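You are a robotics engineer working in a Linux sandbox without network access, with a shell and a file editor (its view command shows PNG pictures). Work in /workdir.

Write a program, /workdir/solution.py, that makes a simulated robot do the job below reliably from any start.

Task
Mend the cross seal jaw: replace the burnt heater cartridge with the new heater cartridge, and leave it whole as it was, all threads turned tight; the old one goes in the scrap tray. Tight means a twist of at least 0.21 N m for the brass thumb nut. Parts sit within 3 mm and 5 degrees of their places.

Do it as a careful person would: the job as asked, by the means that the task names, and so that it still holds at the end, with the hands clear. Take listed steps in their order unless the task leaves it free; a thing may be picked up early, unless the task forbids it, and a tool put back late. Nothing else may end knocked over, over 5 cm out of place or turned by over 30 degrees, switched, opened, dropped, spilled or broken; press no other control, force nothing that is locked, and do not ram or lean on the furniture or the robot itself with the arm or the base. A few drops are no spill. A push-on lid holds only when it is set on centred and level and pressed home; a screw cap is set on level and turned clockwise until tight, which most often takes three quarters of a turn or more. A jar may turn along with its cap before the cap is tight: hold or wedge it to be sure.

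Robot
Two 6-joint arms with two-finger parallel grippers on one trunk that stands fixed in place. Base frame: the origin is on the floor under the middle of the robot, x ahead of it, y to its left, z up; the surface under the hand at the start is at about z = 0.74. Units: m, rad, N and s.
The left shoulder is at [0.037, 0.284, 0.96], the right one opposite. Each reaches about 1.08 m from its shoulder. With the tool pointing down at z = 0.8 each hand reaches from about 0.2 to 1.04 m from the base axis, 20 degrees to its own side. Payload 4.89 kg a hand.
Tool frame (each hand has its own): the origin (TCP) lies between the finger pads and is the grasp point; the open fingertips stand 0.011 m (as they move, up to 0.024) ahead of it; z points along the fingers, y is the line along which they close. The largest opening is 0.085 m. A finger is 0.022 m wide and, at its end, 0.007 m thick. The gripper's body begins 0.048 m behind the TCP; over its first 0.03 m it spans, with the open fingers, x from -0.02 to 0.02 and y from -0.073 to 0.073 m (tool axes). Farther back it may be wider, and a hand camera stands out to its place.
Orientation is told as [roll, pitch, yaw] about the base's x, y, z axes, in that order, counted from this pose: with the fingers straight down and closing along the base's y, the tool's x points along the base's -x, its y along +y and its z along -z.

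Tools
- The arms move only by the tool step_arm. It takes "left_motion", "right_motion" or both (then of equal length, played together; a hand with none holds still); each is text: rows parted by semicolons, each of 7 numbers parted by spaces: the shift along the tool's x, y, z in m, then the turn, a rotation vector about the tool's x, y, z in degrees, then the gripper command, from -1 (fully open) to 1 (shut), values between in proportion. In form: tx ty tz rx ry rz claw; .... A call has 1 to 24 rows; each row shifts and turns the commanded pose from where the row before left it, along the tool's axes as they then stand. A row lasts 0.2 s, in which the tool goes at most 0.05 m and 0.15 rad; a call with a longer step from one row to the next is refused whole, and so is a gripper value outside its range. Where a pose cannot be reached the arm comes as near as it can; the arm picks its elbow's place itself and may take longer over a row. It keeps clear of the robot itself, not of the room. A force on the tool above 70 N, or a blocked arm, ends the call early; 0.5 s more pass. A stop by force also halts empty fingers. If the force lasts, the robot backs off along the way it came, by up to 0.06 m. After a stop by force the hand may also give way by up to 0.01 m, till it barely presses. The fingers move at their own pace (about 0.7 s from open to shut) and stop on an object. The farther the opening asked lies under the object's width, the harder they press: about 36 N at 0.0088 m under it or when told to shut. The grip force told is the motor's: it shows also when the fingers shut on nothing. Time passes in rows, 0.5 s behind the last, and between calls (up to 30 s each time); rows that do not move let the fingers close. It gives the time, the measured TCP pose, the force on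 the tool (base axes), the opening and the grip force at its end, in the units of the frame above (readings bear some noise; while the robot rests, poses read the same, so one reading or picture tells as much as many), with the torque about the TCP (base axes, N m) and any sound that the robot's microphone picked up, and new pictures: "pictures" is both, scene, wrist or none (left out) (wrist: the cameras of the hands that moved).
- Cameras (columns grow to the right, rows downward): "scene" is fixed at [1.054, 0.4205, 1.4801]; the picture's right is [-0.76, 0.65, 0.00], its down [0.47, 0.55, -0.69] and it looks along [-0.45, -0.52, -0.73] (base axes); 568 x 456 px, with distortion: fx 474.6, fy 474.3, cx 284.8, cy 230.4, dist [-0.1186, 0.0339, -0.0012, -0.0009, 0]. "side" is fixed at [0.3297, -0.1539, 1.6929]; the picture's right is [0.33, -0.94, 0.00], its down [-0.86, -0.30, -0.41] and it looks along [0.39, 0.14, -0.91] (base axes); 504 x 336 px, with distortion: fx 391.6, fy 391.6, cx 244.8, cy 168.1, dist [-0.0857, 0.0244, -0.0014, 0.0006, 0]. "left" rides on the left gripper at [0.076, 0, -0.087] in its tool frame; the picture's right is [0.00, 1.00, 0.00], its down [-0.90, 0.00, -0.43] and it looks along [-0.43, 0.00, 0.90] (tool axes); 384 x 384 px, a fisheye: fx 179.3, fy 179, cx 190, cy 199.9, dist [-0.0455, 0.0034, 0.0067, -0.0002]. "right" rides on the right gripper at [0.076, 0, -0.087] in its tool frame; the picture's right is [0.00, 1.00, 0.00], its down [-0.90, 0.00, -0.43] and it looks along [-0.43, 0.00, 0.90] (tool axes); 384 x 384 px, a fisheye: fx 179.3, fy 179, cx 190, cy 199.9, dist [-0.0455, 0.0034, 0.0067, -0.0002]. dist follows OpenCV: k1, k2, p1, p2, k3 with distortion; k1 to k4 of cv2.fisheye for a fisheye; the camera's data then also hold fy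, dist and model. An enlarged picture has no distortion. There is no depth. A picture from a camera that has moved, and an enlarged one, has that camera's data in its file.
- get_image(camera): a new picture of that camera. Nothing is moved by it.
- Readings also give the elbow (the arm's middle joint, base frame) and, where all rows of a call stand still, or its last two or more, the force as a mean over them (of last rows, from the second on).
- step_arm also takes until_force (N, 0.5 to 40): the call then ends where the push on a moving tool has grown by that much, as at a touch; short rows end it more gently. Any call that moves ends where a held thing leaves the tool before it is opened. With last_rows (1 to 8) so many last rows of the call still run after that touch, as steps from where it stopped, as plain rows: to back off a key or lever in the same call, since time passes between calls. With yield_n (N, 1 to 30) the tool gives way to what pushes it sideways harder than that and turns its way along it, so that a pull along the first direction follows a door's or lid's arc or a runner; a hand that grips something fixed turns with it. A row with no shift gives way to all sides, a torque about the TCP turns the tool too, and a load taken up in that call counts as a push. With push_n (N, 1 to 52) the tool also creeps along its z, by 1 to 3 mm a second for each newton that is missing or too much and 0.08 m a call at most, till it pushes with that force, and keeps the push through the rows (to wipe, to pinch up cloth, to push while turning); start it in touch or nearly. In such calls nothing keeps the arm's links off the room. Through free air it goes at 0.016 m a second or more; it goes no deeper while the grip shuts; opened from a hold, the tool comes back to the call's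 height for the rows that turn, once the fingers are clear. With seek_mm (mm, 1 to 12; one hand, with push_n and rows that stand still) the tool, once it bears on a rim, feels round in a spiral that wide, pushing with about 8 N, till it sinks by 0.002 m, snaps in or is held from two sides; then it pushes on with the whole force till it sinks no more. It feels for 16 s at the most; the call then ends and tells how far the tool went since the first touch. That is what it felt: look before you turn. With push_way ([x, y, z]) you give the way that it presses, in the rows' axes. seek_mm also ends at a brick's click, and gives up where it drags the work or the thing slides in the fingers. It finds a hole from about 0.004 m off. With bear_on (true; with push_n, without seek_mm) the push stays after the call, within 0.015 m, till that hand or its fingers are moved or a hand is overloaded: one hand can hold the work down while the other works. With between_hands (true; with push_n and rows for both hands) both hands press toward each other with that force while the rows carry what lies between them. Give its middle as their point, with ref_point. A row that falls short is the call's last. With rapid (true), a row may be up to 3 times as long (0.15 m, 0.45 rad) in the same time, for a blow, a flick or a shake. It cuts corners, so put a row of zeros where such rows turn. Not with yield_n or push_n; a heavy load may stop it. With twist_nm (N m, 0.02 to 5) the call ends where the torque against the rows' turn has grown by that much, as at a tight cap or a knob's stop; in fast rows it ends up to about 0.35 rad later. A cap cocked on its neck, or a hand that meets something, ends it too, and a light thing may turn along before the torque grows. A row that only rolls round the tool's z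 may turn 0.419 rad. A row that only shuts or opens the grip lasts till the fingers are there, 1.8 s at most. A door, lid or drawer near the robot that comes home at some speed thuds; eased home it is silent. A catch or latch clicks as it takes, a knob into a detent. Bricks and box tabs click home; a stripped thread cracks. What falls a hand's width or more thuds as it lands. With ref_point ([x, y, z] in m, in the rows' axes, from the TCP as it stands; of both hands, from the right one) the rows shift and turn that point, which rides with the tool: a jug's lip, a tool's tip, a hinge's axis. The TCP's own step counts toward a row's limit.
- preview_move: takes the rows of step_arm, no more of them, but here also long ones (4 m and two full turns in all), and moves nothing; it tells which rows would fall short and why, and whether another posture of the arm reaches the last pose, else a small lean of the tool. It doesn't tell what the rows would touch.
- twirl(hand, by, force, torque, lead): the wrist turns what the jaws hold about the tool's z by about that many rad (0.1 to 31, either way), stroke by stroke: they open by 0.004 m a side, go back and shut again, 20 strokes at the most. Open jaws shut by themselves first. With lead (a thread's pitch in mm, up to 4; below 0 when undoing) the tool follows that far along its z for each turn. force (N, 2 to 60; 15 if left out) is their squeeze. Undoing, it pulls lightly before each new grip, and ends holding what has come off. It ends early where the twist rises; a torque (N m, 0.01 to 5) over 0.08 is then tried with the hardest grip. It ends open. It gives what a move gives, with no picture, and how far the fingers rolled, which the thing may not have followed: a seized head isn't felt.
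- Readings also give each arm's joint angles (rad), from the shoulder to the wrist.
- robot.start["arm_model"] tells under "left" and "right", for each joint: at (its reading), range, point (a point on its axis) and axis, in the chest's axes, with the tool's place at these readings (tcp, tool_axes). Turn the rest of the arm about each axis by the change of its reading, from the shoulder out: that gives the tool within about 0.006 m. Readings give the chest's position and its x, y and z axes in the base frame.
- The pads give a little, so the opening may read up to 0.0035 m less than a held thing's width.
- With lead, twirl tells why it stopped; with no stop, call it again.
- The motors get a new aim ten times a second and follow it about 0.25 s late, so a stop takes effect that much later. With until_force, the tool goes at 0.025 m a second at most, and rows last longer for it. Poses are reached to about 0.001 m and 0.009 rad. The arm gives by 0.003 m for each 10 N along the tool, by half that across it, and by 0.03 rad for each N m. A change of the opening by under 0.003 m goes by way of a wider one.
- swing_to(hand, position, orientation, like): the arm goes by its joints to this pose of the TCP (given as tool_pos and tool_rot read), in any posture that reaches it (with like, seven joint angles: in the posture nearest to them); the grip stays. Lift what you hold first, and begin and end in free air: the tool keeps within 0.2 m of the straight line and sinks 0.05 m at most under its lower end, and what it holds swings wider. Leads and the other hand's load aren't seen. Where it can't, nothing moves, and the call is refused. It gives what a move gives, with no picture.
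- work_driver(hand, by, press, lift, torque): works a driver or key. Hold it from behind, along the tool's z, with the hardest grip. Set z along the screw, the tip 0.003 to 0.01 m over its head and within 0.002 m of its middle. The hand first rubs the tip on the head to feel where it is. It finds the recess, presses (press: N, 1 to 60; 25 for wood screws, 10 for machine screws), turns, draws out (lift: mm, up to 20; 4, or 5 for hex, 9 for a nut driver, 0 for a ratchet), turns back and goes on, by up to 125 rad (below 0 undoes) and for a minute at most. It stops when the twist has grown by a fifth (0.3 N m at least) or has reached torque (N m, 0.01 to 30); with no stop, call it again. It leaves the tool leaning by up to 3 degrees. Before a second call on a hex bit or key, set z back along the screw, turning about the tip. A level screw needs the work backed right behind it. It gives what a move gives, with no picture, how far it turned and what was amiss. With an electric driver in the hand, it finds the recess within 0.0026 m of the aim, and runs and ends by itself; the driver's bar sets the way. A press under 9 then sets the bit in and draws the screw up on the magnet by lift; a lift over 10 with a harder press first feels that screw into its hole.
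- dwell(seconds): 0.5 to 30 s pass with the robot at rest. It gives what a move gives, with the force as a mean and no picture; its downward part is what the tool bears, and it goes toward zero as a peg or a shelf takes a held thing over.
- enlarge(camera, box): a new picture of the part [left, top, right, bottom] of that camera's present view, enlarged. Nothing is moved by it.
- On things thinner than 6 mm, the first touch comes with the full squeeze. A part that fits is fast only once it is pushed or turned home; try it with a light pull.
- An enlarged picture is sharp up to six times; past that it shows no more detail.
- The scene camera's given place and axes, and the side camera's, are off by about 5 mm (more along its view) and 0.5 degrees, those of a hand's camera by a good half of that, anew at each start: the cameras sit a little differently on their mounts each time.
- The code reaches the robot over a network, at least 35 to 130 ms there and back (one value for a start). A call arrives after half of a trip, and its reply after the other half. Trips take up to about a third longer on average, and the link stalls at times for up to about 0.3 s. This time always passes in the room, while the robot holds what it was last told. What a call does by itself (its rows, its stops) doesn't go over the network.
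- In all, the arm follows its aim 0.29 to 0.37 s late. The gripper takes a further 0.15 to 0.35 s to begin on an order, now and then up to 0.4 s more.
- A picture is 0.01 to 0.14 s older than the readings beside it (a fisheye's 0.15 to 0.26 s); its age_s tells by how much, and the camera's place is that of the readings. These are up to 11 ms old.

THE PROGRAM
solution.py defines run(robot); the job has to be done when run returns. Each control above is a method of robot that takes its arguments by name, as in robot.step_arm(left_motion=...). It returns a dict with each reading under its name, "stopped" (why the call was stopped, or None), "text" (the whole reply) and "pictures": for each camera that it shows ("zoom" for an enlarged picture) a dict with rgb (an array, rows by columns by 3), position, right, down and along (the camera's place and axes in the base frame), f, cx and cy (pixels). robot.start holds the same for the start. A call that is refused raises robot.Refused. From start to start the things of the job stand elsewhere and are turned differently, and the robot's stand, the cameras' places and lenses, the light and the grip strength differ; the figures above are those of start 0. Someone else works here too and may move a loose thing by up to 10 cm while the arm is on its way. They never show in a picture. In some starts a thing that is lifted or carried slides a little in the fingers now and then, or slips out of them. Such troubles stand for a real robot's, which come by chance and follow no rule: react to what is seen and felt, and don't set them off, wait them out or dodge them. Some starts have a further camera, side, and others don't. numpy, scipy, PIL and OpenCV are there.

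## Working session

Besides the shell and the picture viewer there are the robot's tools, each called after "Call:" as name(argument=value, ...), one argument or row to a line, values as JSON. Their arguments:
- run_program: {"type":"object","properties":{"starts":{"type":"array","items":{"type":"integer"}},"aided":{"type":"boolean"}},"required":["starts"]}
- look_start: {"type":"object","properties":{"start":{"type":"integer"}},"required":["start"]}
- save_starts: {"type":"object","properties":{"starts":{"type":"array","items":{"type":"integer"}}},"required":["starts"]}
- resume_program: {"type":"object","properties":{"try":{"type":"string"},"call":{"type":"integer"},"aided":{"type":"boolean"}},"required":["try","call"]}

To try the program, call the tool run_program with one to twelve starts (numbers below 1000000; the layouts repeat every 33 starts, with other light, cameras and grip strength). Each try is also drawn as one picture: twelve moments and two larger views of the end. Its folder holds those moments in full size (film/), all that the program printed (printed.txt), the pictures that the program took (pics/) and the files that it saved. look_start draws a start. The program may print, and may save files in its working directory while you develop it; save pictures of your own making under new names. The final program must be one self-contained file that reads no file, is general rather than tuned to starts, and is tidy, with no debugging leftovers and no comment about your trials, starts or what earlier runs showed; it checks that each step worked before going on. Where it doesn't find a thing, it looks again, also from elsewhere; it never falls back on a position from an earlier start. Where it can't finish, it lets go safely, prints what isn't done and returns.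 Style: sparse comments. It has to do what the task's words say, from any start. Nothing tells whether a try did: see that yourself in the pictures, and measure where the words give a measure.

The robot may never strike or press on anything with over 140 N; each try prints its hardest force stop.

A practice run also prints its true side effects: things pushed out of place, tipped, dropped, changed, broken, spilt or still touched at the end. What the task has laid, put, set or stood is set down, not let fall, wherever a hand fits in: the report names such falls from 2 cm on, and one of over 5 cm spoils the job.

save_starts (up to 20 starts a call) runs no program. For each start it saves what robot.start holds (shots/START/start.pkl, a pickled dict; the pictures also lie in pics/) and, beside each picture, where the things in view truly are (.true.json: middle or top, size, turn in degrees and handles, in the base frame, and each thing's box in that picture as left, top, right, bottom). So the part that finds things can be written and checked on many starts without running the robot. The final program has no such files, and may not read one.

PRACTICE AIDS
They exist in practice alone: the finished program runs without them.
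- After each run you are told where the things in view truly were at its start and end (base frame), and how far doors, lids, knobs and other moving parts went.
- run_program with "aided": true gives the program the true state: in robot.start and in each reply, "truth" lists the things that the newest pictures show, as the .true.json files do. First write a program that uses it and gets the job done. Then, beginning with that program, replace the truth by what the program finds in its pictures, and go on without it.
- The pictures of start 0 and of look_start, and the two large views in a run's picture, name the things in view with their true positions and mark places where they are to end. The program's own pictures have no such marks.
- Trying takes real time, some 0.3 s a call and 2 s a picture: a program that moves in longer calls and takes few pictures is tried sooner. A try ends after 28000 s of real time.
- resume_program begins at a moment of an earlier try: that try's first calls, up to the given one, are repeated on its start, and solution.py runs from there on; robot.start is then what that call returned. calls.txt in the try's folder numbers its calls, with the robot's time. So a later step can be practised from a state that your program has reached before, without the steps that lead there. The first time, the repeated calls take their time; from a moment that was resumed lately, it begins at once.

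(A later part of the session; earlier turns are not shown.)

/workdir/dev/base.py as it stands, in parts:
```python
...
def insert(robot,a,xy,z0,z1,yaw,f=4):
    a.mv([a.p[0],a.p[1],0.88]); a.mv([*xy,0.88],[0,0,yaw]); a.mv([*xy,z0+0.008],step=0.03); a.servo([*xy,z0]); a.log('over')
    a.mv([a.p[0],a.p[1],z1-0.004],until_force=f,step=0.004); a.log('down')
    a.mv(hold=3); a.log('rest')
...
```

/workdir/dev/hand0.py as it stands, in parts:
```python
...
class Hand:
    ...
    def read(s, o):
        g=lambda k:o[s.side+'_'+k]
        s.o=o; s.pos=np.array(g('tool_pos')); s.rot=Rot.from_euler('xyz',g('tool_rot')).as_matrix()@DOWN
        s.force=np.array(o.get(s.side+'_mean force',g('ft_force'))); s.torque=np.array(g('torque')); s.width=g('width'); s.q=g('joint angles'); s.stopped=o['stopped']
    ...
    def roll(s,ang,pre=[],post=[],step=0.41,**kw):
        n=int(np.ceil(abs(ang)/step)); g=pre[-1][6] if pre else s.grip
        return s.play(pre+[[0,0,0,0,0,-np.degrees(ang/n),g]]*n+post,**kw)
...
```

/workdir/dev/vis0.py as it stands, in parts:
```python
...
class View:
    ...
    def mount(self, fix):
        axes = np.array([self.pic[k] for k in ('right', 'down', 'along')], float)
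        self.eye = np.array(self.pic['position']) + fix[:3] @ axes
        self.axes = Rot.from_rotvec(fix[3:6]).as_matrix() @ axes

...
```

```bash
cd /workdir && cat dev/t1.py && python3 - <<'EOF'
import pickle,cv2,numpy as np
rows=[]
for s in (102,104,107,110):
    d=pickle.load(open(f'runs/015_start{s}/data.pkl','rb'))
    rows.append(np.hstack([cv2.resize(d[i]['pic']['rgb'],(384,384)) for i in (0,2,5,6,8)]))
cv2.imwrite('view/a.png',np.vstack(rows)[...,::-1])
EOF
```

```text
import sys,pickle,glob
sys.path.insert(0,'dev')
from vis0 import *
from PIL import Image
rows=[]
for f in sorted(glob.glob('runs/015_*/data.pkl')):
    D=pickle.load(open(f,'rb')); d=D[0]
    v=View(d['pic'],(d['pos'],d['rot'],d['width']))
    img,ok,xy=v.plan([0.75,0.1],0.5,0.002,0.748)
    l=np.log(img+8); rg=l[...,0]-l[...,1]; bg=l[...,2]-l[...,1]
    near=ok&(np.hypot(xy[...,0]-0.75,xy[...,1]-0.1)<0.25)
    w=np.median(rg[near]),np.median(bg[near])
    T={t['name']:t for t in d['truth'] if 'centre' in t}
    def at(p):
        i,j=np.unravel_index(np.argmin(((xy-p)**2).sum(-1)),rg.shape); return np.round([rg[i,j]-w[0],bg[i,j]-w[1]],2)
    J=T['spare jaw block']; a=np.radians(J['yaw']); u=np.array([np.cos(a),np.sin(a)])
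    wood=near&(np.abs(rg-w[0])<0.15)&(np.abs(bg-w[1])<0.2)
    print(f[9:17],np.round(w,2),'sd',rg[wood].std().round(3),bg[wood].std().round(3),'plate',at(J['centre'][:2]+u*0.1),at(J['centre'][:2]-u*0.1),'tray',at(T['scrap tray']['centre'][:2]) if 'scrap tray' in T else None,'rod',at(T['new heater cartridge']['centre'][:2]))
    c=np.dstack([128+(rg-w[0])*300,np.full_like(rg,128),128+(bg-w[1])*300]).clip(0,255)*ok[...,None]
    rows.append(np.vstack([img*(0.4+0.6*ok[...,None]),c]))
Image.fromarray(np.hstack(rows[:4]).astype(np.uint8)).save('view/a.png')
```

View /workdir/view/a.png

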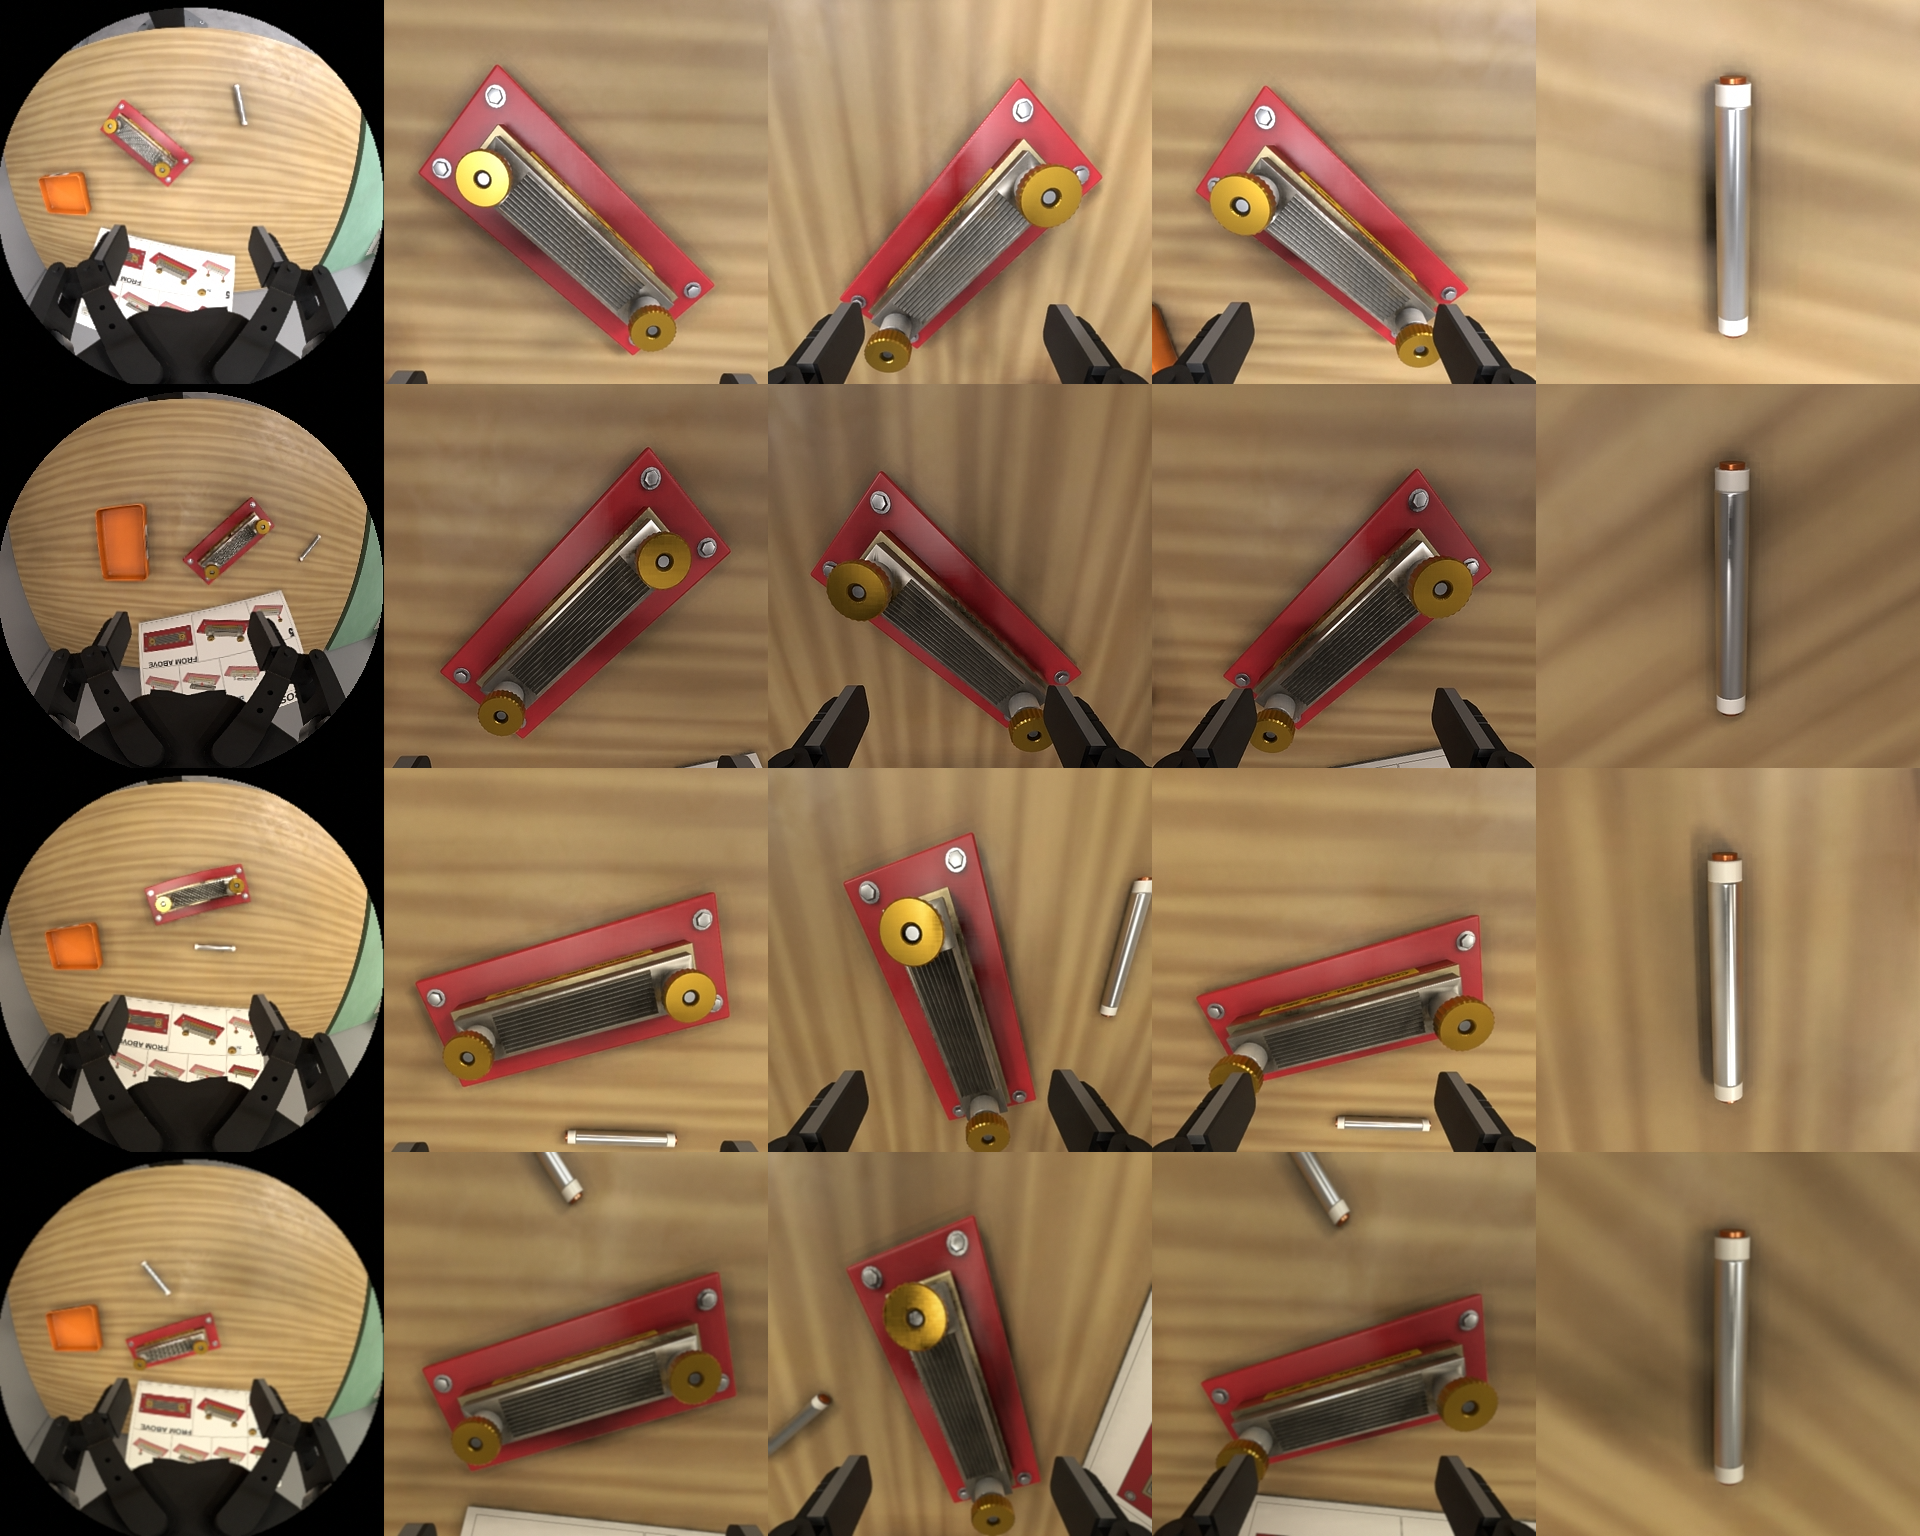

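```bash
cd /workdir && cat > dev/vis.py <<'EOF'
import cv2
import numpy as np
from scipy import ndimage
from scipy.spatial.transform import Rotation as Rot

TABLE = 0.74


def rz(angle):
    return Rot.from_rotvec([0, 0, angle]).as_matrix()


def box(length, width, low, high):
    return np.array([[x * length / 2, y * width / 2, z] for x in (-1, 1) for y in (-1, 1) for z in (low, high)])


def drum(radius, low, high):
    t = np.linspace(0, 2 * np.pi, 40, endpoint=False)
    return np.vstack([np.c_[radius * np.cos(t), radius * np.sin(t), np.full(40, z)] for z in (low, high)])


def roller(radius, length):
    return drum(radius, -length / 2, length / 2)[:, ::-1] + [0, 0, radius]


def placed(points, pose):
    """Pose is x, y, z, yaw."""
    c, s = np.cos(pose[3]), np.sin(pose[3])
    return points @ np.array([[c, s, 0], [-s, c, 0], [0, 0, 1]]) + pose[:3]


class View:
    def __init__(self, pic, tool=None, mount=np.zeros(6), wood=None):
        self.pic, self.tool, self.wood = pic, tool, wood
        self.rgb = pic['rgb'].astype(np.float32)
        self.set_mount(mount)

    def set_mount(self, mount):
        self.eye = np.array(self.pic['position'], float)
        self.axes = np.array([self.pic[k] for k in ('right', 'down', 'along')], float)
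        if self.tool:
            rot = self.tool[1]
            self.eye += rot @ mount[:3]
            self.axes = Rot.from_rotvec(rot @ mount[3:]).apply(self.axes)

    def pixels(self, points):
        pic = self.pic
        x, y, z = np.moveaxis((points - self.eye) @ self.axes.T, -1, 0)
        if pic.get('model') == 'fisheye':
            r = np.hypot(x, y) + 1e-9
            t = np.arctan2(r, z)
            k = t * np.polyval([*pic['dist'][::-1], 1], t * t) / r
        else:
            k = 1 / np.maximum(z, 1e-3)
        return np.stack([pic['f'] * k * x + pic['cx'], pic.get('fy', pic['f']) * k * y + pic['cy']], -1)

    def sees(self, points):
        """Which points lie in the picture and not behind the fingers."""
        uv = self.pixels(points)
        ok = ((uv > 2) & (uv < np.array(self.rgb.shape[1::-1]) - 3)).all(-1)
        if self.pic.get('model') == 'fisheye':
            ok &= np.hypot(uv[..., 0] - self.pic['cx'], uv[..., 1] - self.pic['cy']) < 0.97 * self.pic['f']
        pos, rot, width = self.tool
        eye = (self.eye - pos) @ rot
        ray = (points - self.eye) @ rot
        toward = np.minimum(ray[..., 0], -1e-9)
        enter = (0.0125 - eye[0]) / toward
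        leave = np.minimum(np.minimum((-0.012 - eye[0]) / toward, 1), (0.025 - eye[2]) / np.maximum(ray[..., 2], 1e-9))
        depth = eye[2] + enter * ray[..., 2]
        between = (np.abs(eye[1] + leave * ray[..., 1]) < width / 2 - 0.001) & (depth > -0.025)
        return ok & ((enter > 1) | (depth > 0.026) | between)

    def sample(self, image, uv):
        uv = uv.astype(np.float32)
        return cv2.remap(image, uv[..., 0], uv[..., 1], cv2.INTER_LINEAR, borderMode=cv2.BORDER_REPLICATE)


def likeness(rgb, wood, colour):
    """About 1 where a pixel has that colour and 0 on the table, whose colour is wood."""
    r, g, b = np.moveaxis((rgb + 4) / (wood + 4), -1, 0)
    if colour == 'red':
        return (r - g) / (r + g) / 0.25
    if colour == 'grey':
        return (b - r) / (b + r) / 0.19
    if colour == 'brass':
        return (g - b) / (g + b) / 0.25


def outline(view, body, pose):
    """Points of a convex body along its outline in the picture, and the outward directions there."""
    uv = view.pixels(placed(body, pose))
    hull = cv2.convexHull(uv.astype(np.float32), returnPoints=False)[:, 0]
    after = np.roll(hull, -1)
    side = uv[after] - uv[hull]
    length = np.linalg.norm(side, axis=1) + 1e-9
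    end = np.cumsum(length)
    at = np.linspace(0, end[-1], 160, endpoint=False)
    i = np.searchsorted(end, at)
    back = ((end[i] - at) / length[i])[:, None]
    normal = side[i][:, ::-1] * [1, -1] / length[i, None]
    return back * body[hull[i]] + (1 - back) * body[after[i]], normal


def edges(view, image, body, pose, span, hidden=None):
    """Where the colour ends, searched span metres across the outline."""
    points, normal = outline(view, body, pose)
    world = placed(points, pose)
    seen = view.sees(world)
    if hidden:
        seen &= ~hidden(points, (view.eye - pose[:3]) @ rz(pose[3]))
    points, normal, world = points[seen], normal[seen], world[seen]
    if len(points) < 20:
        return points[:0], normal[:0], normal[:0], 0
    uv = view.pixels(world)
    scale = view.pic['f'] / np.linalg.norm(pose[:3] - view.eye)
    reach = max(span * scale, 2.5)
    steps = np.arange(-reach - 2, reach + 2.01, 0.5)
    across = view.sample(image, uv[:, None] + normal[:, None] * steps[:, None])
    fall = -ndimage.gaussian_filter1d(across, 2.0, axis=1, order=1, mode='nearest')
    best = 4 + np.argmax(fall[:, 4:-4] * (1 - 0.4 * (steps[4:-4] / reach) ** 2), 1)
    a, b, c = (fall[np.arange(len(best)), best + k] for k in (-1, 0, 1))
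    shift = steps[best] + np.clip(0.25 * (c - a) / np.maximum(2 * b - a - c, 1e-6), -0.5, 0.5)
    good = b > 0.035
    return points[good], (uv + normal * shift[:, None])[good], normal[good] / scale, len(points)


def solve(residual, x, scale, prior):
    """Robust Gauss-Newton; prior is the spread allowed to each unknown, in units of scale."""
    for _ in range(4):
        r = residual(x)
        jac = np.stack([residual(x + d) - r for d in np.eye(len(x)) * 1e-5], 1) / 1e-5
        w = 1 / (1 + (r / scale) ** 2)
        x = x - np.linalg.solve((jac.T * w) @ jac + np.diag(prior), (jac.T * w) @ r)
    return x


def behind_jaw(points, eye):
    hit = np.zeros(len(points), bool)
    for z in np.arange(0.012, 0.09, 0.006):
        x, y, _ = np.abs(points + (eye - points) * ((z - points[:, 2]) / (eye[2] - points[:, 2]))[:, None]).T
        hit |= (x < 0.09) & (y < 0.024) if z < 0.058 else np.hypot(x - 0.068, y) < 0.019
    return hit
EOF
cat > dev/t2.py <<'EOF'
import sys,pickle,glob
sys.path.insert(0,'dev')
from vis import *
np.set_printoptions(precision=2,suppress=True,linewidth=200)
def woodof(v):
    xy=np.stack(np.meshgrid(np.arange(0.55,0.85,0.005),np.arange(-0.15,0.4,0.005),[TABLE]),-1)[:,:,0]
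    px=v.sample(v.rgb,v.pixels(xy))[v.sees(xy)]
    return np.median(px,0)
def calib(views,pose,shape=False):
    x=np.r_[pose[[0,1,3]],np.zeros(6),0,0,0]
    ims=[np.clip(likeness(v.rgb,v.wood,'red'),-0.2,1.2) for v in views]
    body=box(0.22,0.09,0,0.008)
    P=lambda x:np.array([x[0],x[1],TABLE,x[2]])
    def adj(p,x):
        q=p.copy(); q[:,0]*=1+x[9]/0.11; q[:,1]*=1+x[10]/0.045; q[:,2]*=1+x[11]/0.008; return q
    for span in (0.008,0.004,0.002,0.0015):
        E=[]
        for v,im in zip(views,ims):
            v.set_mount(x[3:9]); E.append(edges(v,im,body,P(x),span,behind_jaw))
        def res(x):
            out=[]
            for v,(p,t,n,_) in zip(views,E):
                v.set_mount(x[3:9]); out.append(((v.pixels(placed(adj(p,x),P(x)))-t)*n).sum(1))
            return np.concatenate(out)
        x=solve(res,x,span/4,np.r_[[1e-6]*9,[1e-6 if shape else 1e6]*3])
    r=res(x)
    return x,r
if __name__=='__main__':
  for f in sorted(glob.glob('runs/015_*/data.pkl')):
    D=pickle.load(open(f,'rb'))
    V=[View(d['pic'],(d['pos'],d['rot'],d['width'])) for d in D]
    w=woodof(V[0])
    for v in V: v.wood=w
    J=[t for t in D[2]['truth'] if 'block' in t['name']][0]
    p0=np.array([*J['centre'][:2],TABLE,np.radians(J['yaw'])])
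    for shape in (True,False):
        x,r=calib(V[2:8],p0+[0.002,-0.002,0,0.02],shape)
        print(f[9:17],'err',(x[:2]-p0[:2])*1000,np.degrees(x[2]-p0[3]).round(2),'mount',x[3:6]*1000,np.degrees(x[6:9]),'shape',x[9:]*1000,'n',len(r),'mad',np.median(np.abs(r)*1000).round(3))
EOF
time python3 dev/t2.py
```

```text
start102 err [ 0.94 -0.33] 6.41 mount [-4.37 -7.71 12.6 ] [-0.03  0.03 -6.7 ] shape [-0.16  0.12 -5.3 ] n 665 mad 0.104
start102 err [ 0.96 -0.24] 10.89 mount [ -4.78 -13.04   7.11] [  0.02  -0.03 -11.17] shape [-0.  0.  0.] n 679 mad 0.115
start104 err [-1.21  0.37] 40.98 mount [-11.77 -52.32 -26.72] [  0.48  -0.12 -41.17] shape [8.91 4.21 0.39] n 457 mad 0.062
start104 err [-1.42 -0.1 ] 12.33 mount [ -1.86 -15.44   4.73] [  0.13  -0.05 -12.54] shape [-0.  0.  0.] n 695 mad 0.093
start105 err [ 0.77 -1.48] -9.89 mount [-0.71 15.26  2.2 ] [ 0.09  0.08 10.03] shape [0.54 0.34 0.61] n 779 mad 0.103
start105 err [ 0.74 -1.32] -0.77 mount [0.29 3.28 4.27] [0.12 0.09 0.9 ] shape [-0.  0.  0.] n 780 mad 0.136
start107 err [-0.05  0.3 ] -18.01 mount [-7.01 24.   10.09] [ 0.06 -0.02 17.71] shape [-0.22  0.   -1.46] n 786 mad 0.104
start107 err [-0.05  0.3 ] -18.25 mount [-6.81 24.32  8.49] [ 0.05 -0.05 17.94] shape [-0.  0.  0.] n 790 mad 0.1
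start109 err [ 0.88 -1.01] -10.39 mount [-2.39 12.88  3.37] [ 0.02  0.   10.46] shape [0.09 0.06 0.73] n 795 mad 0.1
start109 err [ 0.88 -0.99] -7.15 mount [-1.91  8.73  4.32] [0.03 0.01 7.22] shape [-0.  0.  0.] n 795 mad 0.099
start110 err [-0.58  1.17] 5.89 mount [-1.82 -7.97  8.01] [ 0.1  -0.29 -5.87] shape [ 0.27  0.32 -2.8 ] n 789 mad 0.113
start110 err [-0.6   1.16] 7.36 mount [ -2.09 -10.21   6.45] [ 0.04 -0.32 -7.35] shape [-0.  0.  0.] n 792 mad 0.13
start117 err [ 0.95 -1.82] 1.43 mount [-1.11 -1.43  7.26] [ 0.24 -0.18 -1.67] shape [-0.99 -0.29 -2.26] n 662 mad 0.081
start117 err [ 0.98 -1.8 ] 3.35 mount [-0.59 -3.93  2.48] [ 0.23 -0.16 -3.57] shape [-0.  0. -0.] n 713 mad 0.121
start119 err [-1.27 -0.9 ] 16.96 mount [ -3.82 -21.63   4.33] [  0.17   0.35 -16.99] shape [ 0.77  0.42 -5.04] n 664 mad 0.08
start119 err [-1.29 -0.89] 15.06 mount [ -3.26 -19.2    1.4 ] [  0.16   0.3  -15.08] shape [-0.  0.  0.] n 673 mad 0.099
real	0m5.185s
user	0m4.928s
sys	0m0.248s
```

```bash
cd /workdir && python3 - <<'EOF'
import sys,pickle,glob
sys.path.insert(0,'dev')
from vis import *
np.set_printoptions(precision=2,suppress=True,linewidth=200)
for f in sorted(glob.glob('runs/015_*/data.pkl')):
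    D=pickle.load(open(f,'rb'))
    out=[]
    for d in D[9:]:
        t=[t for t in d['truth'] if 'new' in t['name']]
        if t: out.append((d['rot'].T@(t[0]['centre']-d['pos']))*1000)
    cams=[(d['rot'].T@(d['pic']['position']-d['pos']))*1000 for d in D]
    print(f[9:17],out,'cam',np.mean(cams,0),np.std(cams,0), 'tilt',np.array([d['rot'][:2,2]*1000 for d in D[2:8]]).round(0).tolist())
EOF
```

```text
start102 [array([ 0.89,  0.57, 22.3 ]), array([ 1.17,  0.22, 21.9 ])] cam [ 75.95  -0.17 -86.77] [0.55 0.53 0.23] tilt [[0.0, 0.0], [-0.0, 1.0], [-2.0, -2.0], [-2.0, -1.0], [2.0, -0.0], [-2.0, 3.0]]
start104 [array([ 0.42,  0.21, 21.7 ]), array([ 1.19, -0.12, 21.5 ])] cam [ 77.    -0.11 -86.68] [0.56 0.86 0.11] tilt [[0.0, 0.0], [-2.0, 2.0], [-2.0, -2.0], [-2.0, -2.0], [2.0, 0.0], [-2.0, 3.0]]
start105 [array([-0.56,  0.07, 22.6 ]), array([-0.05,  0.26, 21.2 ])] cam [ 76.51  -0.42 -86.74] [0.84 0.43 0.26] tilt [[0.0, 0.0], [-0.0, 2.0], [-2.0, -2.0], [-2.0, -2.0], [3.0, -0.0], [-0.0, 3.0]]
start107 [array([ 0.36,  0.34, 21.5 ]), array([ 0.47, -0.28, 21.4 ])] cam [ 75.98  -0.16 -86.72] [0.41 0.64 0.11] tilt [[0.0, 0.0], [-2.0, 2.0], [-4.0, -3.0], [0.0, 2.0], [-0.0, 2.0], [-3.0, -0.0]]
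start109 [array([-0.11, -0.21, 22.1 ]), array([-0.09,  0.17, 22.1 ])] cam [ 75.95  -0.58 -86.73] [0.61 0.78 0.16] tilt [[0.0, 0.0], [-1.0, -0.0], [-2.0, -2.0], [-2.0, -2.0], [1.0, -0.0], [-0.0, 2.0]]
start110 [array([ 0.88,  0.3 , 22.  ]), array([-16.44,   4.99, 112.2 ])] cam [ 76.26   0.63 -86.72] [0.64 0.47 0.13] tilt [[0.0, 0.0], [-2.0, -0.0], [-2.0, -2.0], [-2.0, -2.0], [2.0, 0.0], [-0.0, 2.0]]
start117 [array([ 0.04, -0.27, 21.7 ]), array([ 0.06,  0.31, 21.7 ])] cam [ 76.    -0.76 -86.65] [0.81 0.67 0.15] tilt [[0.0, 0.0], [0.0, 0.0], [-2.0, -2.0], [-2.0, -2.0], [2.0, 0.0], [-0.0, 3.0]]
start119 [array([ 0.15,  0.21, 22.  ]), array([ 0.44, -0.81, 21.6 ])] cam [ 76.63  -0.75 -86.6 ] [0.78 0.67 0.17] tilt [[0.0, 0.0], [-2.0, 2.0], [-2.0, -2.0], [-2.0, -2.0], [4.0, 0.0], [-0.0, 3.0]]
```

```bash
cd /workdir && python3 - <<'EOF'
import sys,pickle,glob
sys.path.insert(0,'dev')
from vis import *
np.set_printoptions(precision=2,suppress=True,linewidth=200)
for f in sorted(glob.glob('runs/015_*/data.pkl')):
    D=pickle.load(open(f,'rb'))
    A=np.vstack([np.c_[d['rot'],np.eye(3)][:,:5] for d in D]); b=np.concatenate([d['pic']['position']-d['pos'] for d in D])
    x=np.linalg.lstsq(A,b,rcond=None)[0]
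    print(f[9:17],x*1000,'res',((A@x-b)*1000).reshape(-1,3).std(0))
    if '104' in f or '117' in f:
        for d in D: print('   ',d['tag'],d['pos'],np.degrees(np.arctan2(-d['rot'][0,1],d['rot'][1,1])).round(0),(d['rot'].T@(d['pic']['position']-d['pos']))*1000,(d['pic']['position']-d['pos']-d['rot']@[0.076,0,-0.0867])*1000)
EOF
cat runs/015_start104/pics/007_zoom.json; echo; cat runs/015_start104/pics/003_left.json
```

```text
start102 [ 76.49   0.08 -86.77   0.89  -0.32] res [0.13 0.11 0.23]
start104 [ 76.27  -0.02 -86.68  -1.22   0.2 ] res [0.2  0.13 0.11]
    survey [0.7  0.12 1.06] -0.0 [ 77.6   0.2 -86.7] [-1.6  0.2  0. ]
    tile [0.7  0.12 1.06] -0.0 [ 77.6   0.2 -86.7] [-1.6  0.2  0. ]
    cal [0.71 0.21 0.96] -0.0 [ 77.2   0.2 -86.5] [-1.2  0.2 -0.2]
    cal [0.71 0.21 0.96] 92.0 [ 76.03   1.28 -86.65] [-1.27 -0.07 -0.05]
    cal [0.71 0.21 0.96] -92.0 [ 76.72  -1.4  -86.75] [-1.37  0.77  0.05]
    cal [0.71 0.21 0.86] -92.0 [ 76.54  -0.89 -86.75] [-0.87  0.57  0.05]
    cal [0.71 0.21 0.86] -0.0 [ 77.23   0.2  -86.85] [-1.23  0.2   0.15]
    cal [0.71 0.21 0.86] 92.0 [ 76.03   1.37 -86.83] [-1.37 -0.07  0.13]
    rod [0.71 0.45 0.86] -38.0 [ 77.26  -0.73 -86.64] [-1.44  0.2  -0.05]
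    held [0.71 0.45 0.77] -38.0 [ 77.25  -0.8  -86.55] [-1.48  0.14 -0.15]
    held2 [0.71 0.45 0.86] -38.0 [ 77.54  -0.87 -86.54] [-1.75  0.26 -0.15]
start105 [ 76.31  -0.01 -86.74   0.2   -1.  ] res [0.16 0.22 0.26]
start107 [ 76.33  -0.04 -86.72   0.77   0.24] res [0.15 0.19 0.11]
start109 [ 76.38  -0.06 -86.73   0.98  -0.61] res [0.19 0.24 0.16]
start110 [ 76.22   0.06 -86.72  -0.32   0.9 ] res [0.15 0.14 0.13]
start117 [ 76.35  -0.02 -86.65   0.62  -1.15] res [0.12 0.2  0.14]
    survey [0.7  0.12 1.06] -0.0 [ 75.8  -1.  -86.6] [ 0.2 -1.  -0.1]
    tile [0.7  0.12 1.06] -0.0 [ 75.9  -1.  -86.5] [ 0.1 -1.  -0.2]
    cal [0.7  0.04 0.96] -0.0 [ 75.6  -1.  -86.6] [ 0.4 -1.  -0.1]
    cal [0.7  0.04 0.96] 92.0 [ 77.55  -0.54 -86.4 ] [ 0.58 -1.53 -0.3 ]
    cal [0.71 0.04 0.96] -92.0 [ 75.27   0.47 -86.55] [ 0.45 -0.74 -0.15]
    cal [0.71 0.04 0.86] -92.0 [ 75.08   0.58 -86.55] [ 0.55 -0.94 -0.15]
    cal [0.71 0.04 0.86] 0.0 [ 75.53  -1.37 -86.75] [ 0.47 -1.37  0.05]
    cal [0.71 0.04 0.86] 92.0 [ 77.7   -0.75 -86.93] [ 0.8  -1.68  0.23]
    rod [0.77 0.22 0.86] 7.0 [ 75.83  -1.58 -86.75] [ 0.36 -1.55  0.05]
    held [0.77 0.22 0.77] 7.0 [ 75.93  -0.89 -86.8 ] [ 0.18 -0.87  0.1 ]
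    held2 [0.77 0.21 0.86] 7.0 [ 75.8   -1.33 -86.7 ] [ 0.35 -1.3   0.  ]
start119 [ 76.29  -0.02 -86.6   -0.54  -1.18] res [0.15 0.1  0.17]
{"position": [0.6288, 0.2107, 1.0467], "right": [0.0022, 1.0, -0.0001], "down": [0.9029, -0.0019, 0.4299], "along": [0.4299, -0.001, -0.9029], "f": 397.4, "cx": 191.8, "cy": 306.3, "age_s": 0.18}
{"position": [0.6239, 0.1194, 1.1474], "right": [0.0023, 1.0, -0.0001], "down": [0.903, -0.002, 0.4296], "along": [0.4296, -0.0011, -0.903], "f": 179.3, "cx": 190.0, "cy": 199.9, "fy": 179.0, "dist": [-0.0455, 0.0034, 0.0067, -0.0002], "model": "fisheye", "age_s": 0.172}
```

```bash
cd /workdir && python3 - <<'EOF'
import sys,pickle,glob
sys.path.insert(0,'dev')
from vis import *
np.set_printoptions(precision=2,suppress=True,linewidth=200)
for f in sorted(glob.glob('runs/015_*/data.pkl')):
    D=pickle.load(open(f,'rb'))
    M=[d['rot'].T@np.array([d['pic'][k] for k in ('right','down','along')]).T for d in D]
    M0=Rot.from_matrix(M).mean()
    E=np.array([d['rot']@(Rot.from_matrix(m)*M0.inv()).as_rotvec() for m,d in zip(M,D)])*1000
    print(f[9:17],M0.as_matrix()[:,2]*1000,E.std(0))
    if '104' in f: print(E.T, M0.as_matrix())
EOF
```

```text
start102 [-431.24   -1.22  902.24] [0.69 0.83 0.55]
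start104 [-429.97   -0.92  902.84] [0.59 0.42 0.49]
[[-0.13 -0.2  -0.11 -0.86 -0.32 -0.73  0.01 -0.2  -1.43  0.44  0.89]
 [ 0.4   0.31  0.09  0.3   0.18 -0.22 -0.1  -0.38  0.08  0.25 -1.13]
 [-0.12 -0.08 -0.   -0.97  0.19  0.89 -0.03 -0.07  0.73 -0.52 -0.02]] [[-0.   -0.9  -0.43]
 [ 1.   -0.   -0.  ]
 [-0.   -0.43  0.9 ]]
start105 [-430.43   -0.75  902.62] [0.62 0.84 0.62]
start107 [-429.75   -0.3   902.95] [0.74 0.57 0.76]
start109 [-430.3     0.49  902.68] [0.76 0.41 0.49]
start110 [-429.95   -1.62  902.85] [0.52 0.61 0.99]
start117 [-430.49   -1.35  902.59] [0.48 0.8  0.5 ]
start119 [-430.03    0.14  902.82] [0.52 0.6  0.29]
```

```bash
cd /workdir && python3 - <<'EOF'
s=open('dev/vis.py').read()
a=s.index("        self.eye = np.array(self.pic['position'], float)"); b=s.index("    def pixels")
s=s[:a]+'''        pos, rot, _ = self.tool
        self.eye = pos + rot @ (CAMERA + mount[:3])
        self.axes = Rot.from_rotvec(rot @ mount[3:]).apply([self.pic[k] for k in ('right', 'down', 'along')])

'''+s[b:]
s=s.replace("TABLE = 0.74\n","TABLE = 0.74\nCAMERA = np.array([0.076, 0, -0.087])\n")
a=s.index("def solve"); b=s.index("def behind_jaw")
s=s[:a]+'''def solve(residual, x, scale, spread):
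    """Robust Gauss-Newton; spread is how far from zero each unknown is expected to lie."""
    prior = (0.001 / np.array(spread)) ** 2
    for _ in range(4):
        r = residual(x)
        jac = np.stack([residual(x + d) - r for d in np.eye(len(x)) * 1e-5], 1) / 1e-5
        weighed = jac.T / (1 + (r / scale) ** 2)
        x = x - np.linalg.solve(weighed @ jac + np.diag(prior), weighed @ r + prior * x)
    return x


'''+s[b:]
open('dev/vis.py','w').write(s)
s=open('dev/t2.py').read()
s=s.replace("np.r_[[1e-6]*9,[1e-6 if shape else 1e6]*3])","np.r_[[1e3]*3,[0.003]*3,[0.005]*3,[0.01 if shape else 1e-6]*3])").replace("calib(V[2:8]","calib(V[1:8]")
open('dev/t2.py','w').write(s)
EOF
python3 dev/t2.py
```

```text
start102 err [ 0.09 -0.03] 0.07 mount [-2.39  0.59  2.36] [ 0.01 -0.15 -0.33] shape [-0.05 -0.    5.41] n 824 mad 0.126
start102 err [0.09 0.02] 0.29 mount [-2.8   0.31  7.67] [ 0.01 -0.07 -0.57] shape [-0.  0.  0.] n 823 mad 0.132
start104 err [-0.43 -0.55] -0.22 mount [0.4  1.28 2.95] [ 0.17 -0.12  0.01] shape [-0.03 -0.14  2.8 ] n 831 mad 0.112
start104 err [-0.43 -0.53] -0.36 mount [0.39 1.39 5.5 ] [ 0.15 -0.12  0.16] shape [ 0. -0.  0.] n 830 mad 0.105
start105 err [ 0.52 -0.37] 0.38 mount [0.71 1.15 3.78] [ 0.02  0.12 -0.24] shape [ 0.42  0.21 -0.19] n 894 mad 0.132
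start105 err [ 0.5  -0.36] 0.35 mount [0.5  1.37 4.59] [ 0.05  0.1  -0.21] shape [-0.  0.  0.] n 893 mad 0.14
start107 err [-0.75 -0.03] -0.69 mount [-1.54  0.73  6.67] [-0.28 -0.15  0.37] shape [0.59 0.32 0.77] n 944 mad 0.137
start107 err [-0.79 -0.03] -0.59 mount [-2.06  0.52  8.72] [-0.3  -0.12  0.27] shape [-0.  0.  0.] n 942 mad 0.138
start109 err [-0.01 -0.31] 0.46 mount [ 0.01 -1.27  1.01] [ 0.04 -0.16 -0.38] shape [0.46 0.17 2.91] n 950 mad 0.139
start109 err [-0.04 -0.3 ] 0.48 mount [-0.86 -1.3   4.64] [ 0.04 -0.06 -0.4 ] shape [-0.  0.  0.] n 948 mad 0.183
start110 err [-0.2   0.19] 0.37 mount [-0.53 -0.66  6.14] [ 0.13 -0.44 -0.36] shape [0.1  0.12 0.4 ] n 891 mad 0.135
start110 err [-0.25  0.23] 0.42 mount [-0.65 -0.77  6.89] [ 0.12 -0.44 -0.41] shape [-0.  0.  0.] n 891 mad 0.142
start117 err [ 0.38 -0.65] -0.01 mount [ 0.14 -0.44  1.05] [ 0.06 -0.17 -0.22] shape [0.23 0.2  1.12] n 859 mad 0.118
start117 err [ 0.34 -0.6 ] 0.08 mount [-0.26 -0.24  2.8 ] [ 0.12 -0.13 -0.31] shape [-0.  0.  0.] n 818 mad 0.136
start119 err [-0.67  0.36] 0.41 mount [ 0.46 -0.39 -0.32] [ 0.09  0.18 -0.45] shape [0.4  0.17 1.38] n 820 mad 0.135
start119 err [-0.67  0.38] 0.45 mount [ 0.19 -0.09  2.04] [ 0.16  0.18 -0.48] shape [-0.  0.  0.] n 818 mad 0.122
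```

```bash
cd /workdir && python3 - <<'EOF'
import json,cv2,numpy as np,sys
sys.path.insert(0,'dev')
from vis import *
pic=json.load(open('runs/009_start0/pics/161_zoom.json')); im=cv2.imread('runs/009_start0/pics/161_zoom.png')
k=4; big=cv2.resize(im,None,fx=k,fy=k,interpolation=cv2.INTER_CUBIC)
def px(P):
    c=(P-pic['position'])@np.array([pic['right'],pic['down'],pic['along']]).T
    return c[:,:2]/c[:,2:]*pic['f']+[pic['cx'],pic['cy']]
pose=np.array([0.6576,0.0585,0.74,np.radians(16)])
B=box(0.22,0.09,0,0.01); uv=px(placed(B,pose)); print(uv.round(1))
cv2.imwrite('view/a.png',big[1100:1700,250:1200]); print(im.shape)
EOF
```

```text
[[304.3  69.5]
 [305.3  59.6]
 [424.4 126.7]
 [426.3 116.9]
 [117.7 304.5]
 [117.2 295.2]
 [248.4 380.1]
 [249.1 371.1]]
(453, 568, 3)
```

View /workdir/view/a.png

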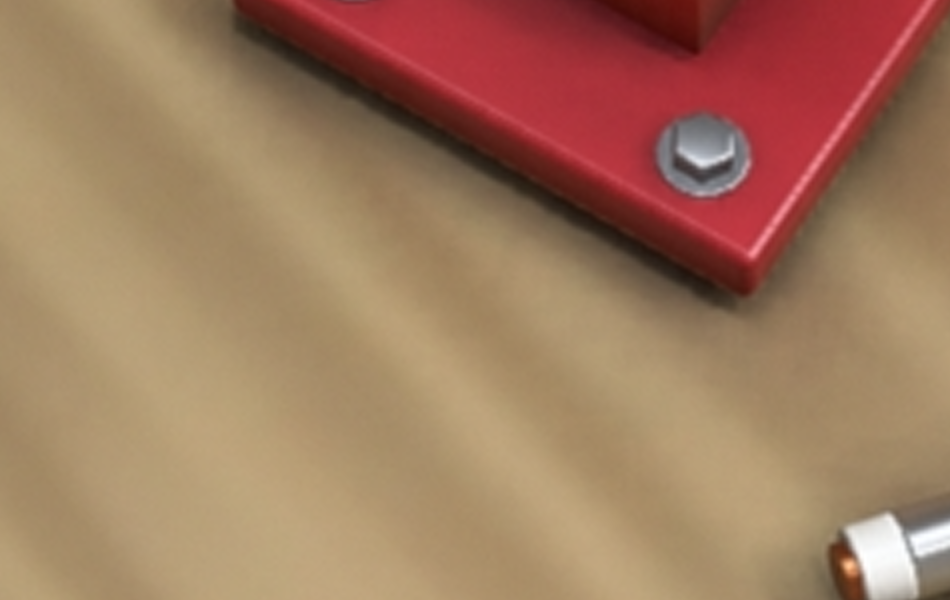

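```bash
cd /workdir && sed -i 's/body=box(0.22,0.09,0,0.008)/body=box(0.22,0.09,0.0012,0.0108)/; s/1+x\[11\]\/0.008/1+x[11]\/0.0108/' dev/t2.py && cat > dev/t3.py <<'EOF'
import sys,pickle,glob
sys.path.insert(0,'dev')
from t2 import *
def fit(v,colour,body,pose,spans=(0.006,0.003,0.0015),shape=True):
    im=np.clip(likeness(v.rgb,v.wood,colour),-0.2,1.2); x=np.zeros(5)
    P=lambda x:pose+[x[0],x[1],0,x[2]]
    for span in spans:
        p,t,n,tot=edges(v,im,body,P(x),span)
        res=lambda x:((v.pixels(placed(p+np.c_[np.sign(p[:,0])*x[3],np.sign(p[:,1])*x[4],0*p[:,0]],P(x)))-t)*n).sum(1)
        x=solve(res,x,span/3,[1,1,1,0.01,0.01])
    r=res(x)
    return P(x),x[3:],(np.abs(r)<0.0007).sum()/tot,t
ims=[];E=[]
for f in sorted(glob.glob('runs/015_*/data.pkl')):
    D=pickle.load(open(f,'rb'))
    V=[View(d['pic'],(d['pos'],d['rot'],d['width'])) for d in D]
    w=woodof(V[0])
    for v in V: v.wood=w
    J=[t for t in D[2]['truth'] if 'block' in t['name']][0]
    p0=np.array([*J['centre'][:2],TABLE,np.radians(J['yaw'])])
    x,r=calib(V[1:8],p0+[0.002,-0.002,0,0.02],False)
    T=[t for t in D[8]['truth'] if 'new' in t['name']][0]; q0=np.array([*T['centre'][:2],TABLE,np.radians(T['yaw'])])
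    V[8].set_mount(x[3:9]); q,g,quality,t=fit(V[8],'grey',roller(0.006,0.096),q0+[0.002,0.002,0,0.03])
    e=D[8]['rot'].T@(q-q0)[:3]*1000; E.append(e)
    print(f[9:17],'mount',x[3:6]*1000,np.degrees(x[6:9]),'rod',e[:2],np.degrees(q[3]-q0[3]).round(2),g*1000,round(quality,2))
    im=cv2.resize(D[8]['pic']['rgb'],None,fx=2,fy=2)
    for u in t: cv2.circle(im,tuple(np.round(u*2+0.5).astype(int)),1,(0,255,0),-1)
    ims.append(im[100:700,280:490])
print(np.mean(E,0),np.std(E,0))
cv2.imwrite('view/a.png',np.hstack(ims)[...,::-1])
EOF
python3 dev/t3.py
```

```text
start102 mount [-2.68  0.39  4.91] [ 0.01 -0.09 -0.5 ] rod [-0.4   0.64] 0.17 [-0.58 -1.32] 0.84
start104 mount [0.52 1.37 2.71] [ 0.17 -0.14  0.05] rod [0.31 0.9 ] 0.1 [-0.81 -1.2 ] 0.89
start105 mount [0.45 1.43 1.87] [ 0.03  0.13 -0.11] rod [-0.04 -0.6 ] 0.71 [-0.87 -1.1 ] 0.88
start107 mount [-1.92  0.49  6.03] [-0.31 -0.15  0.28] rod [-0.22  0.21] 0.76 [-0.69 -1.28] 0.84
start109 mount [-0.62 -1.27  1.94] [ 0.04 -0.1  -0.4 ] rod [-0.49 -0.57] 0.21 [-0.63 -1.07] 0.86
start110 mount [-0.54 -0.68  4.19] [ 0.11 -0.45 -0.28] rod [0.7  0.26] -0.47 [-0.75 -1.25] 0.85
start117 mount [-0.21 -0.14 -0.  ] [ 0.11 -0.14 -0.22] rod [-0.1   0.21] -0.91 [-0.91 -0.77] 0.78
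start119 mount [ 0.21 -0.29 -0.82] [ 0.11  0.18 -0.44] rod [0.06 1.02] 0.76 [-0.8 -1.3] 0.88
[-0.02  0.26 -0.  ] [0.36 0.57 0.  ]
```

View /workdir/view/a.png

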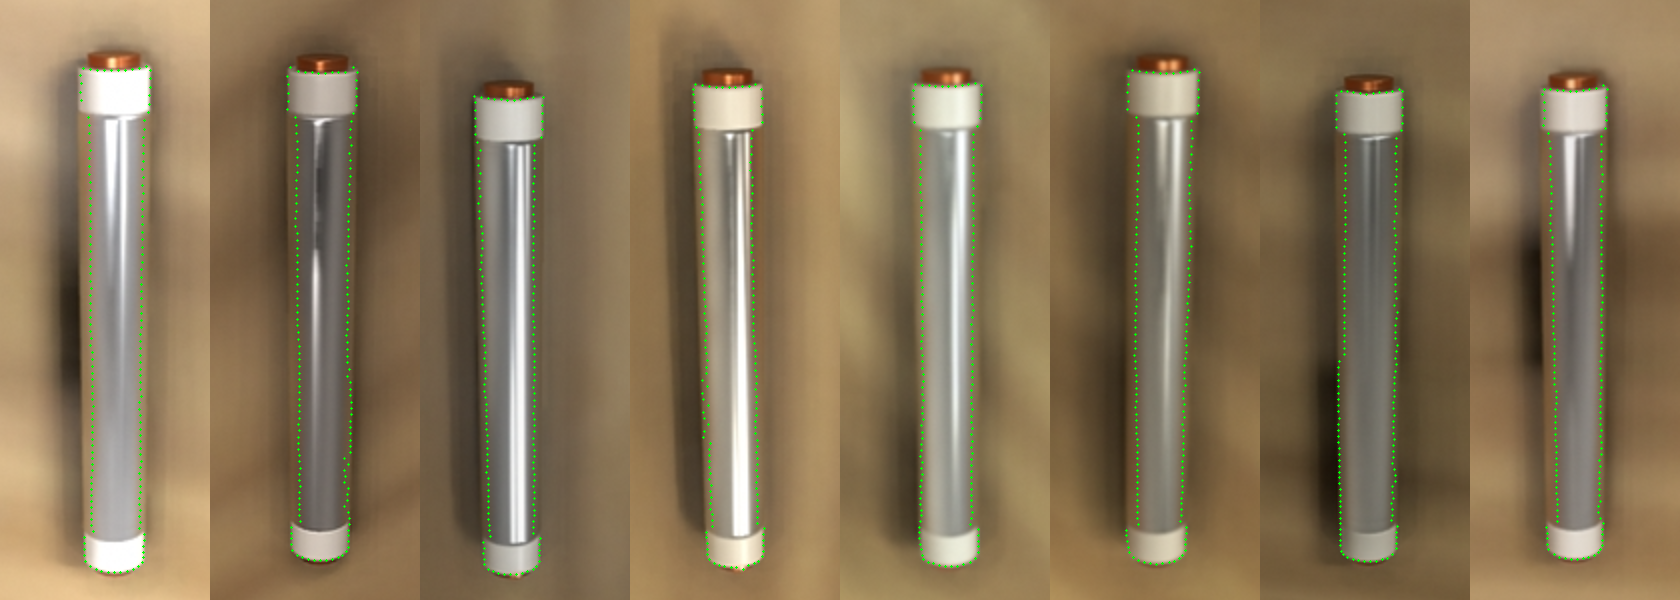

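```bash
cd /workdir && grep -h "the command" runs/01*/printed.txt | head -2 | cut -c1-400; python3 - <<'EOF'
import pickle,numpy as np,glob
# wood colour of both hand cameras over all layouts, and reach figures
import json
rows=[]
for i in range(33):
    s=pickle.load(open(f'shots/{i}/start.pkl','rb'))
    T={}
    for f in glob.glob(f'shots/{i}/pics/*.true.json'):
        j=json.load(open(f)); j=j if isinstance(j,list) else j.get('things',j)
        for t in j:
            if 'centre' in t: T[t['name']]=t
    J=T['spare jaw block']; c=np.array(J['centre'][:2]); a=np.radians(J['yaw']); u=np.array([np.cos(a),np.sin(a)])*0.068
    L=np.array([0.06,0.42]); R=np.array([0.06,-0.42]); n=np.linalg.norm
    N=T['new heater cartridge']['centre'][:2]; Y=T['scrap tray']['centre'][:2]
    print(i,c,int(J['yaw']),'studL %.3f'%max(n(c+u-L),n(c-u-L)),'new',N,'%.2f'%n(N-L),'tray',Y,'L%.2f R%.2f'%(n(Y-L),n(Y-R)),'lf',T['jaw leaflet']['centre'][:2] if 'jaw leaflet' in T else '')
EOF
```

```text
stopped in row 4 (left hand): it sank and bears again, or is held from two sides; the commanded pose is now the measured one
0 [0.658 0.058] -164 studL 0.747 new [0.725, 0.19] 0.70 tray [0.795, -0.2] L0.96 R0.77 lf Traceback (most recent call last):
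  File "<stdin>", line 14, in <module>
KeyError: 'scrap tray'
```

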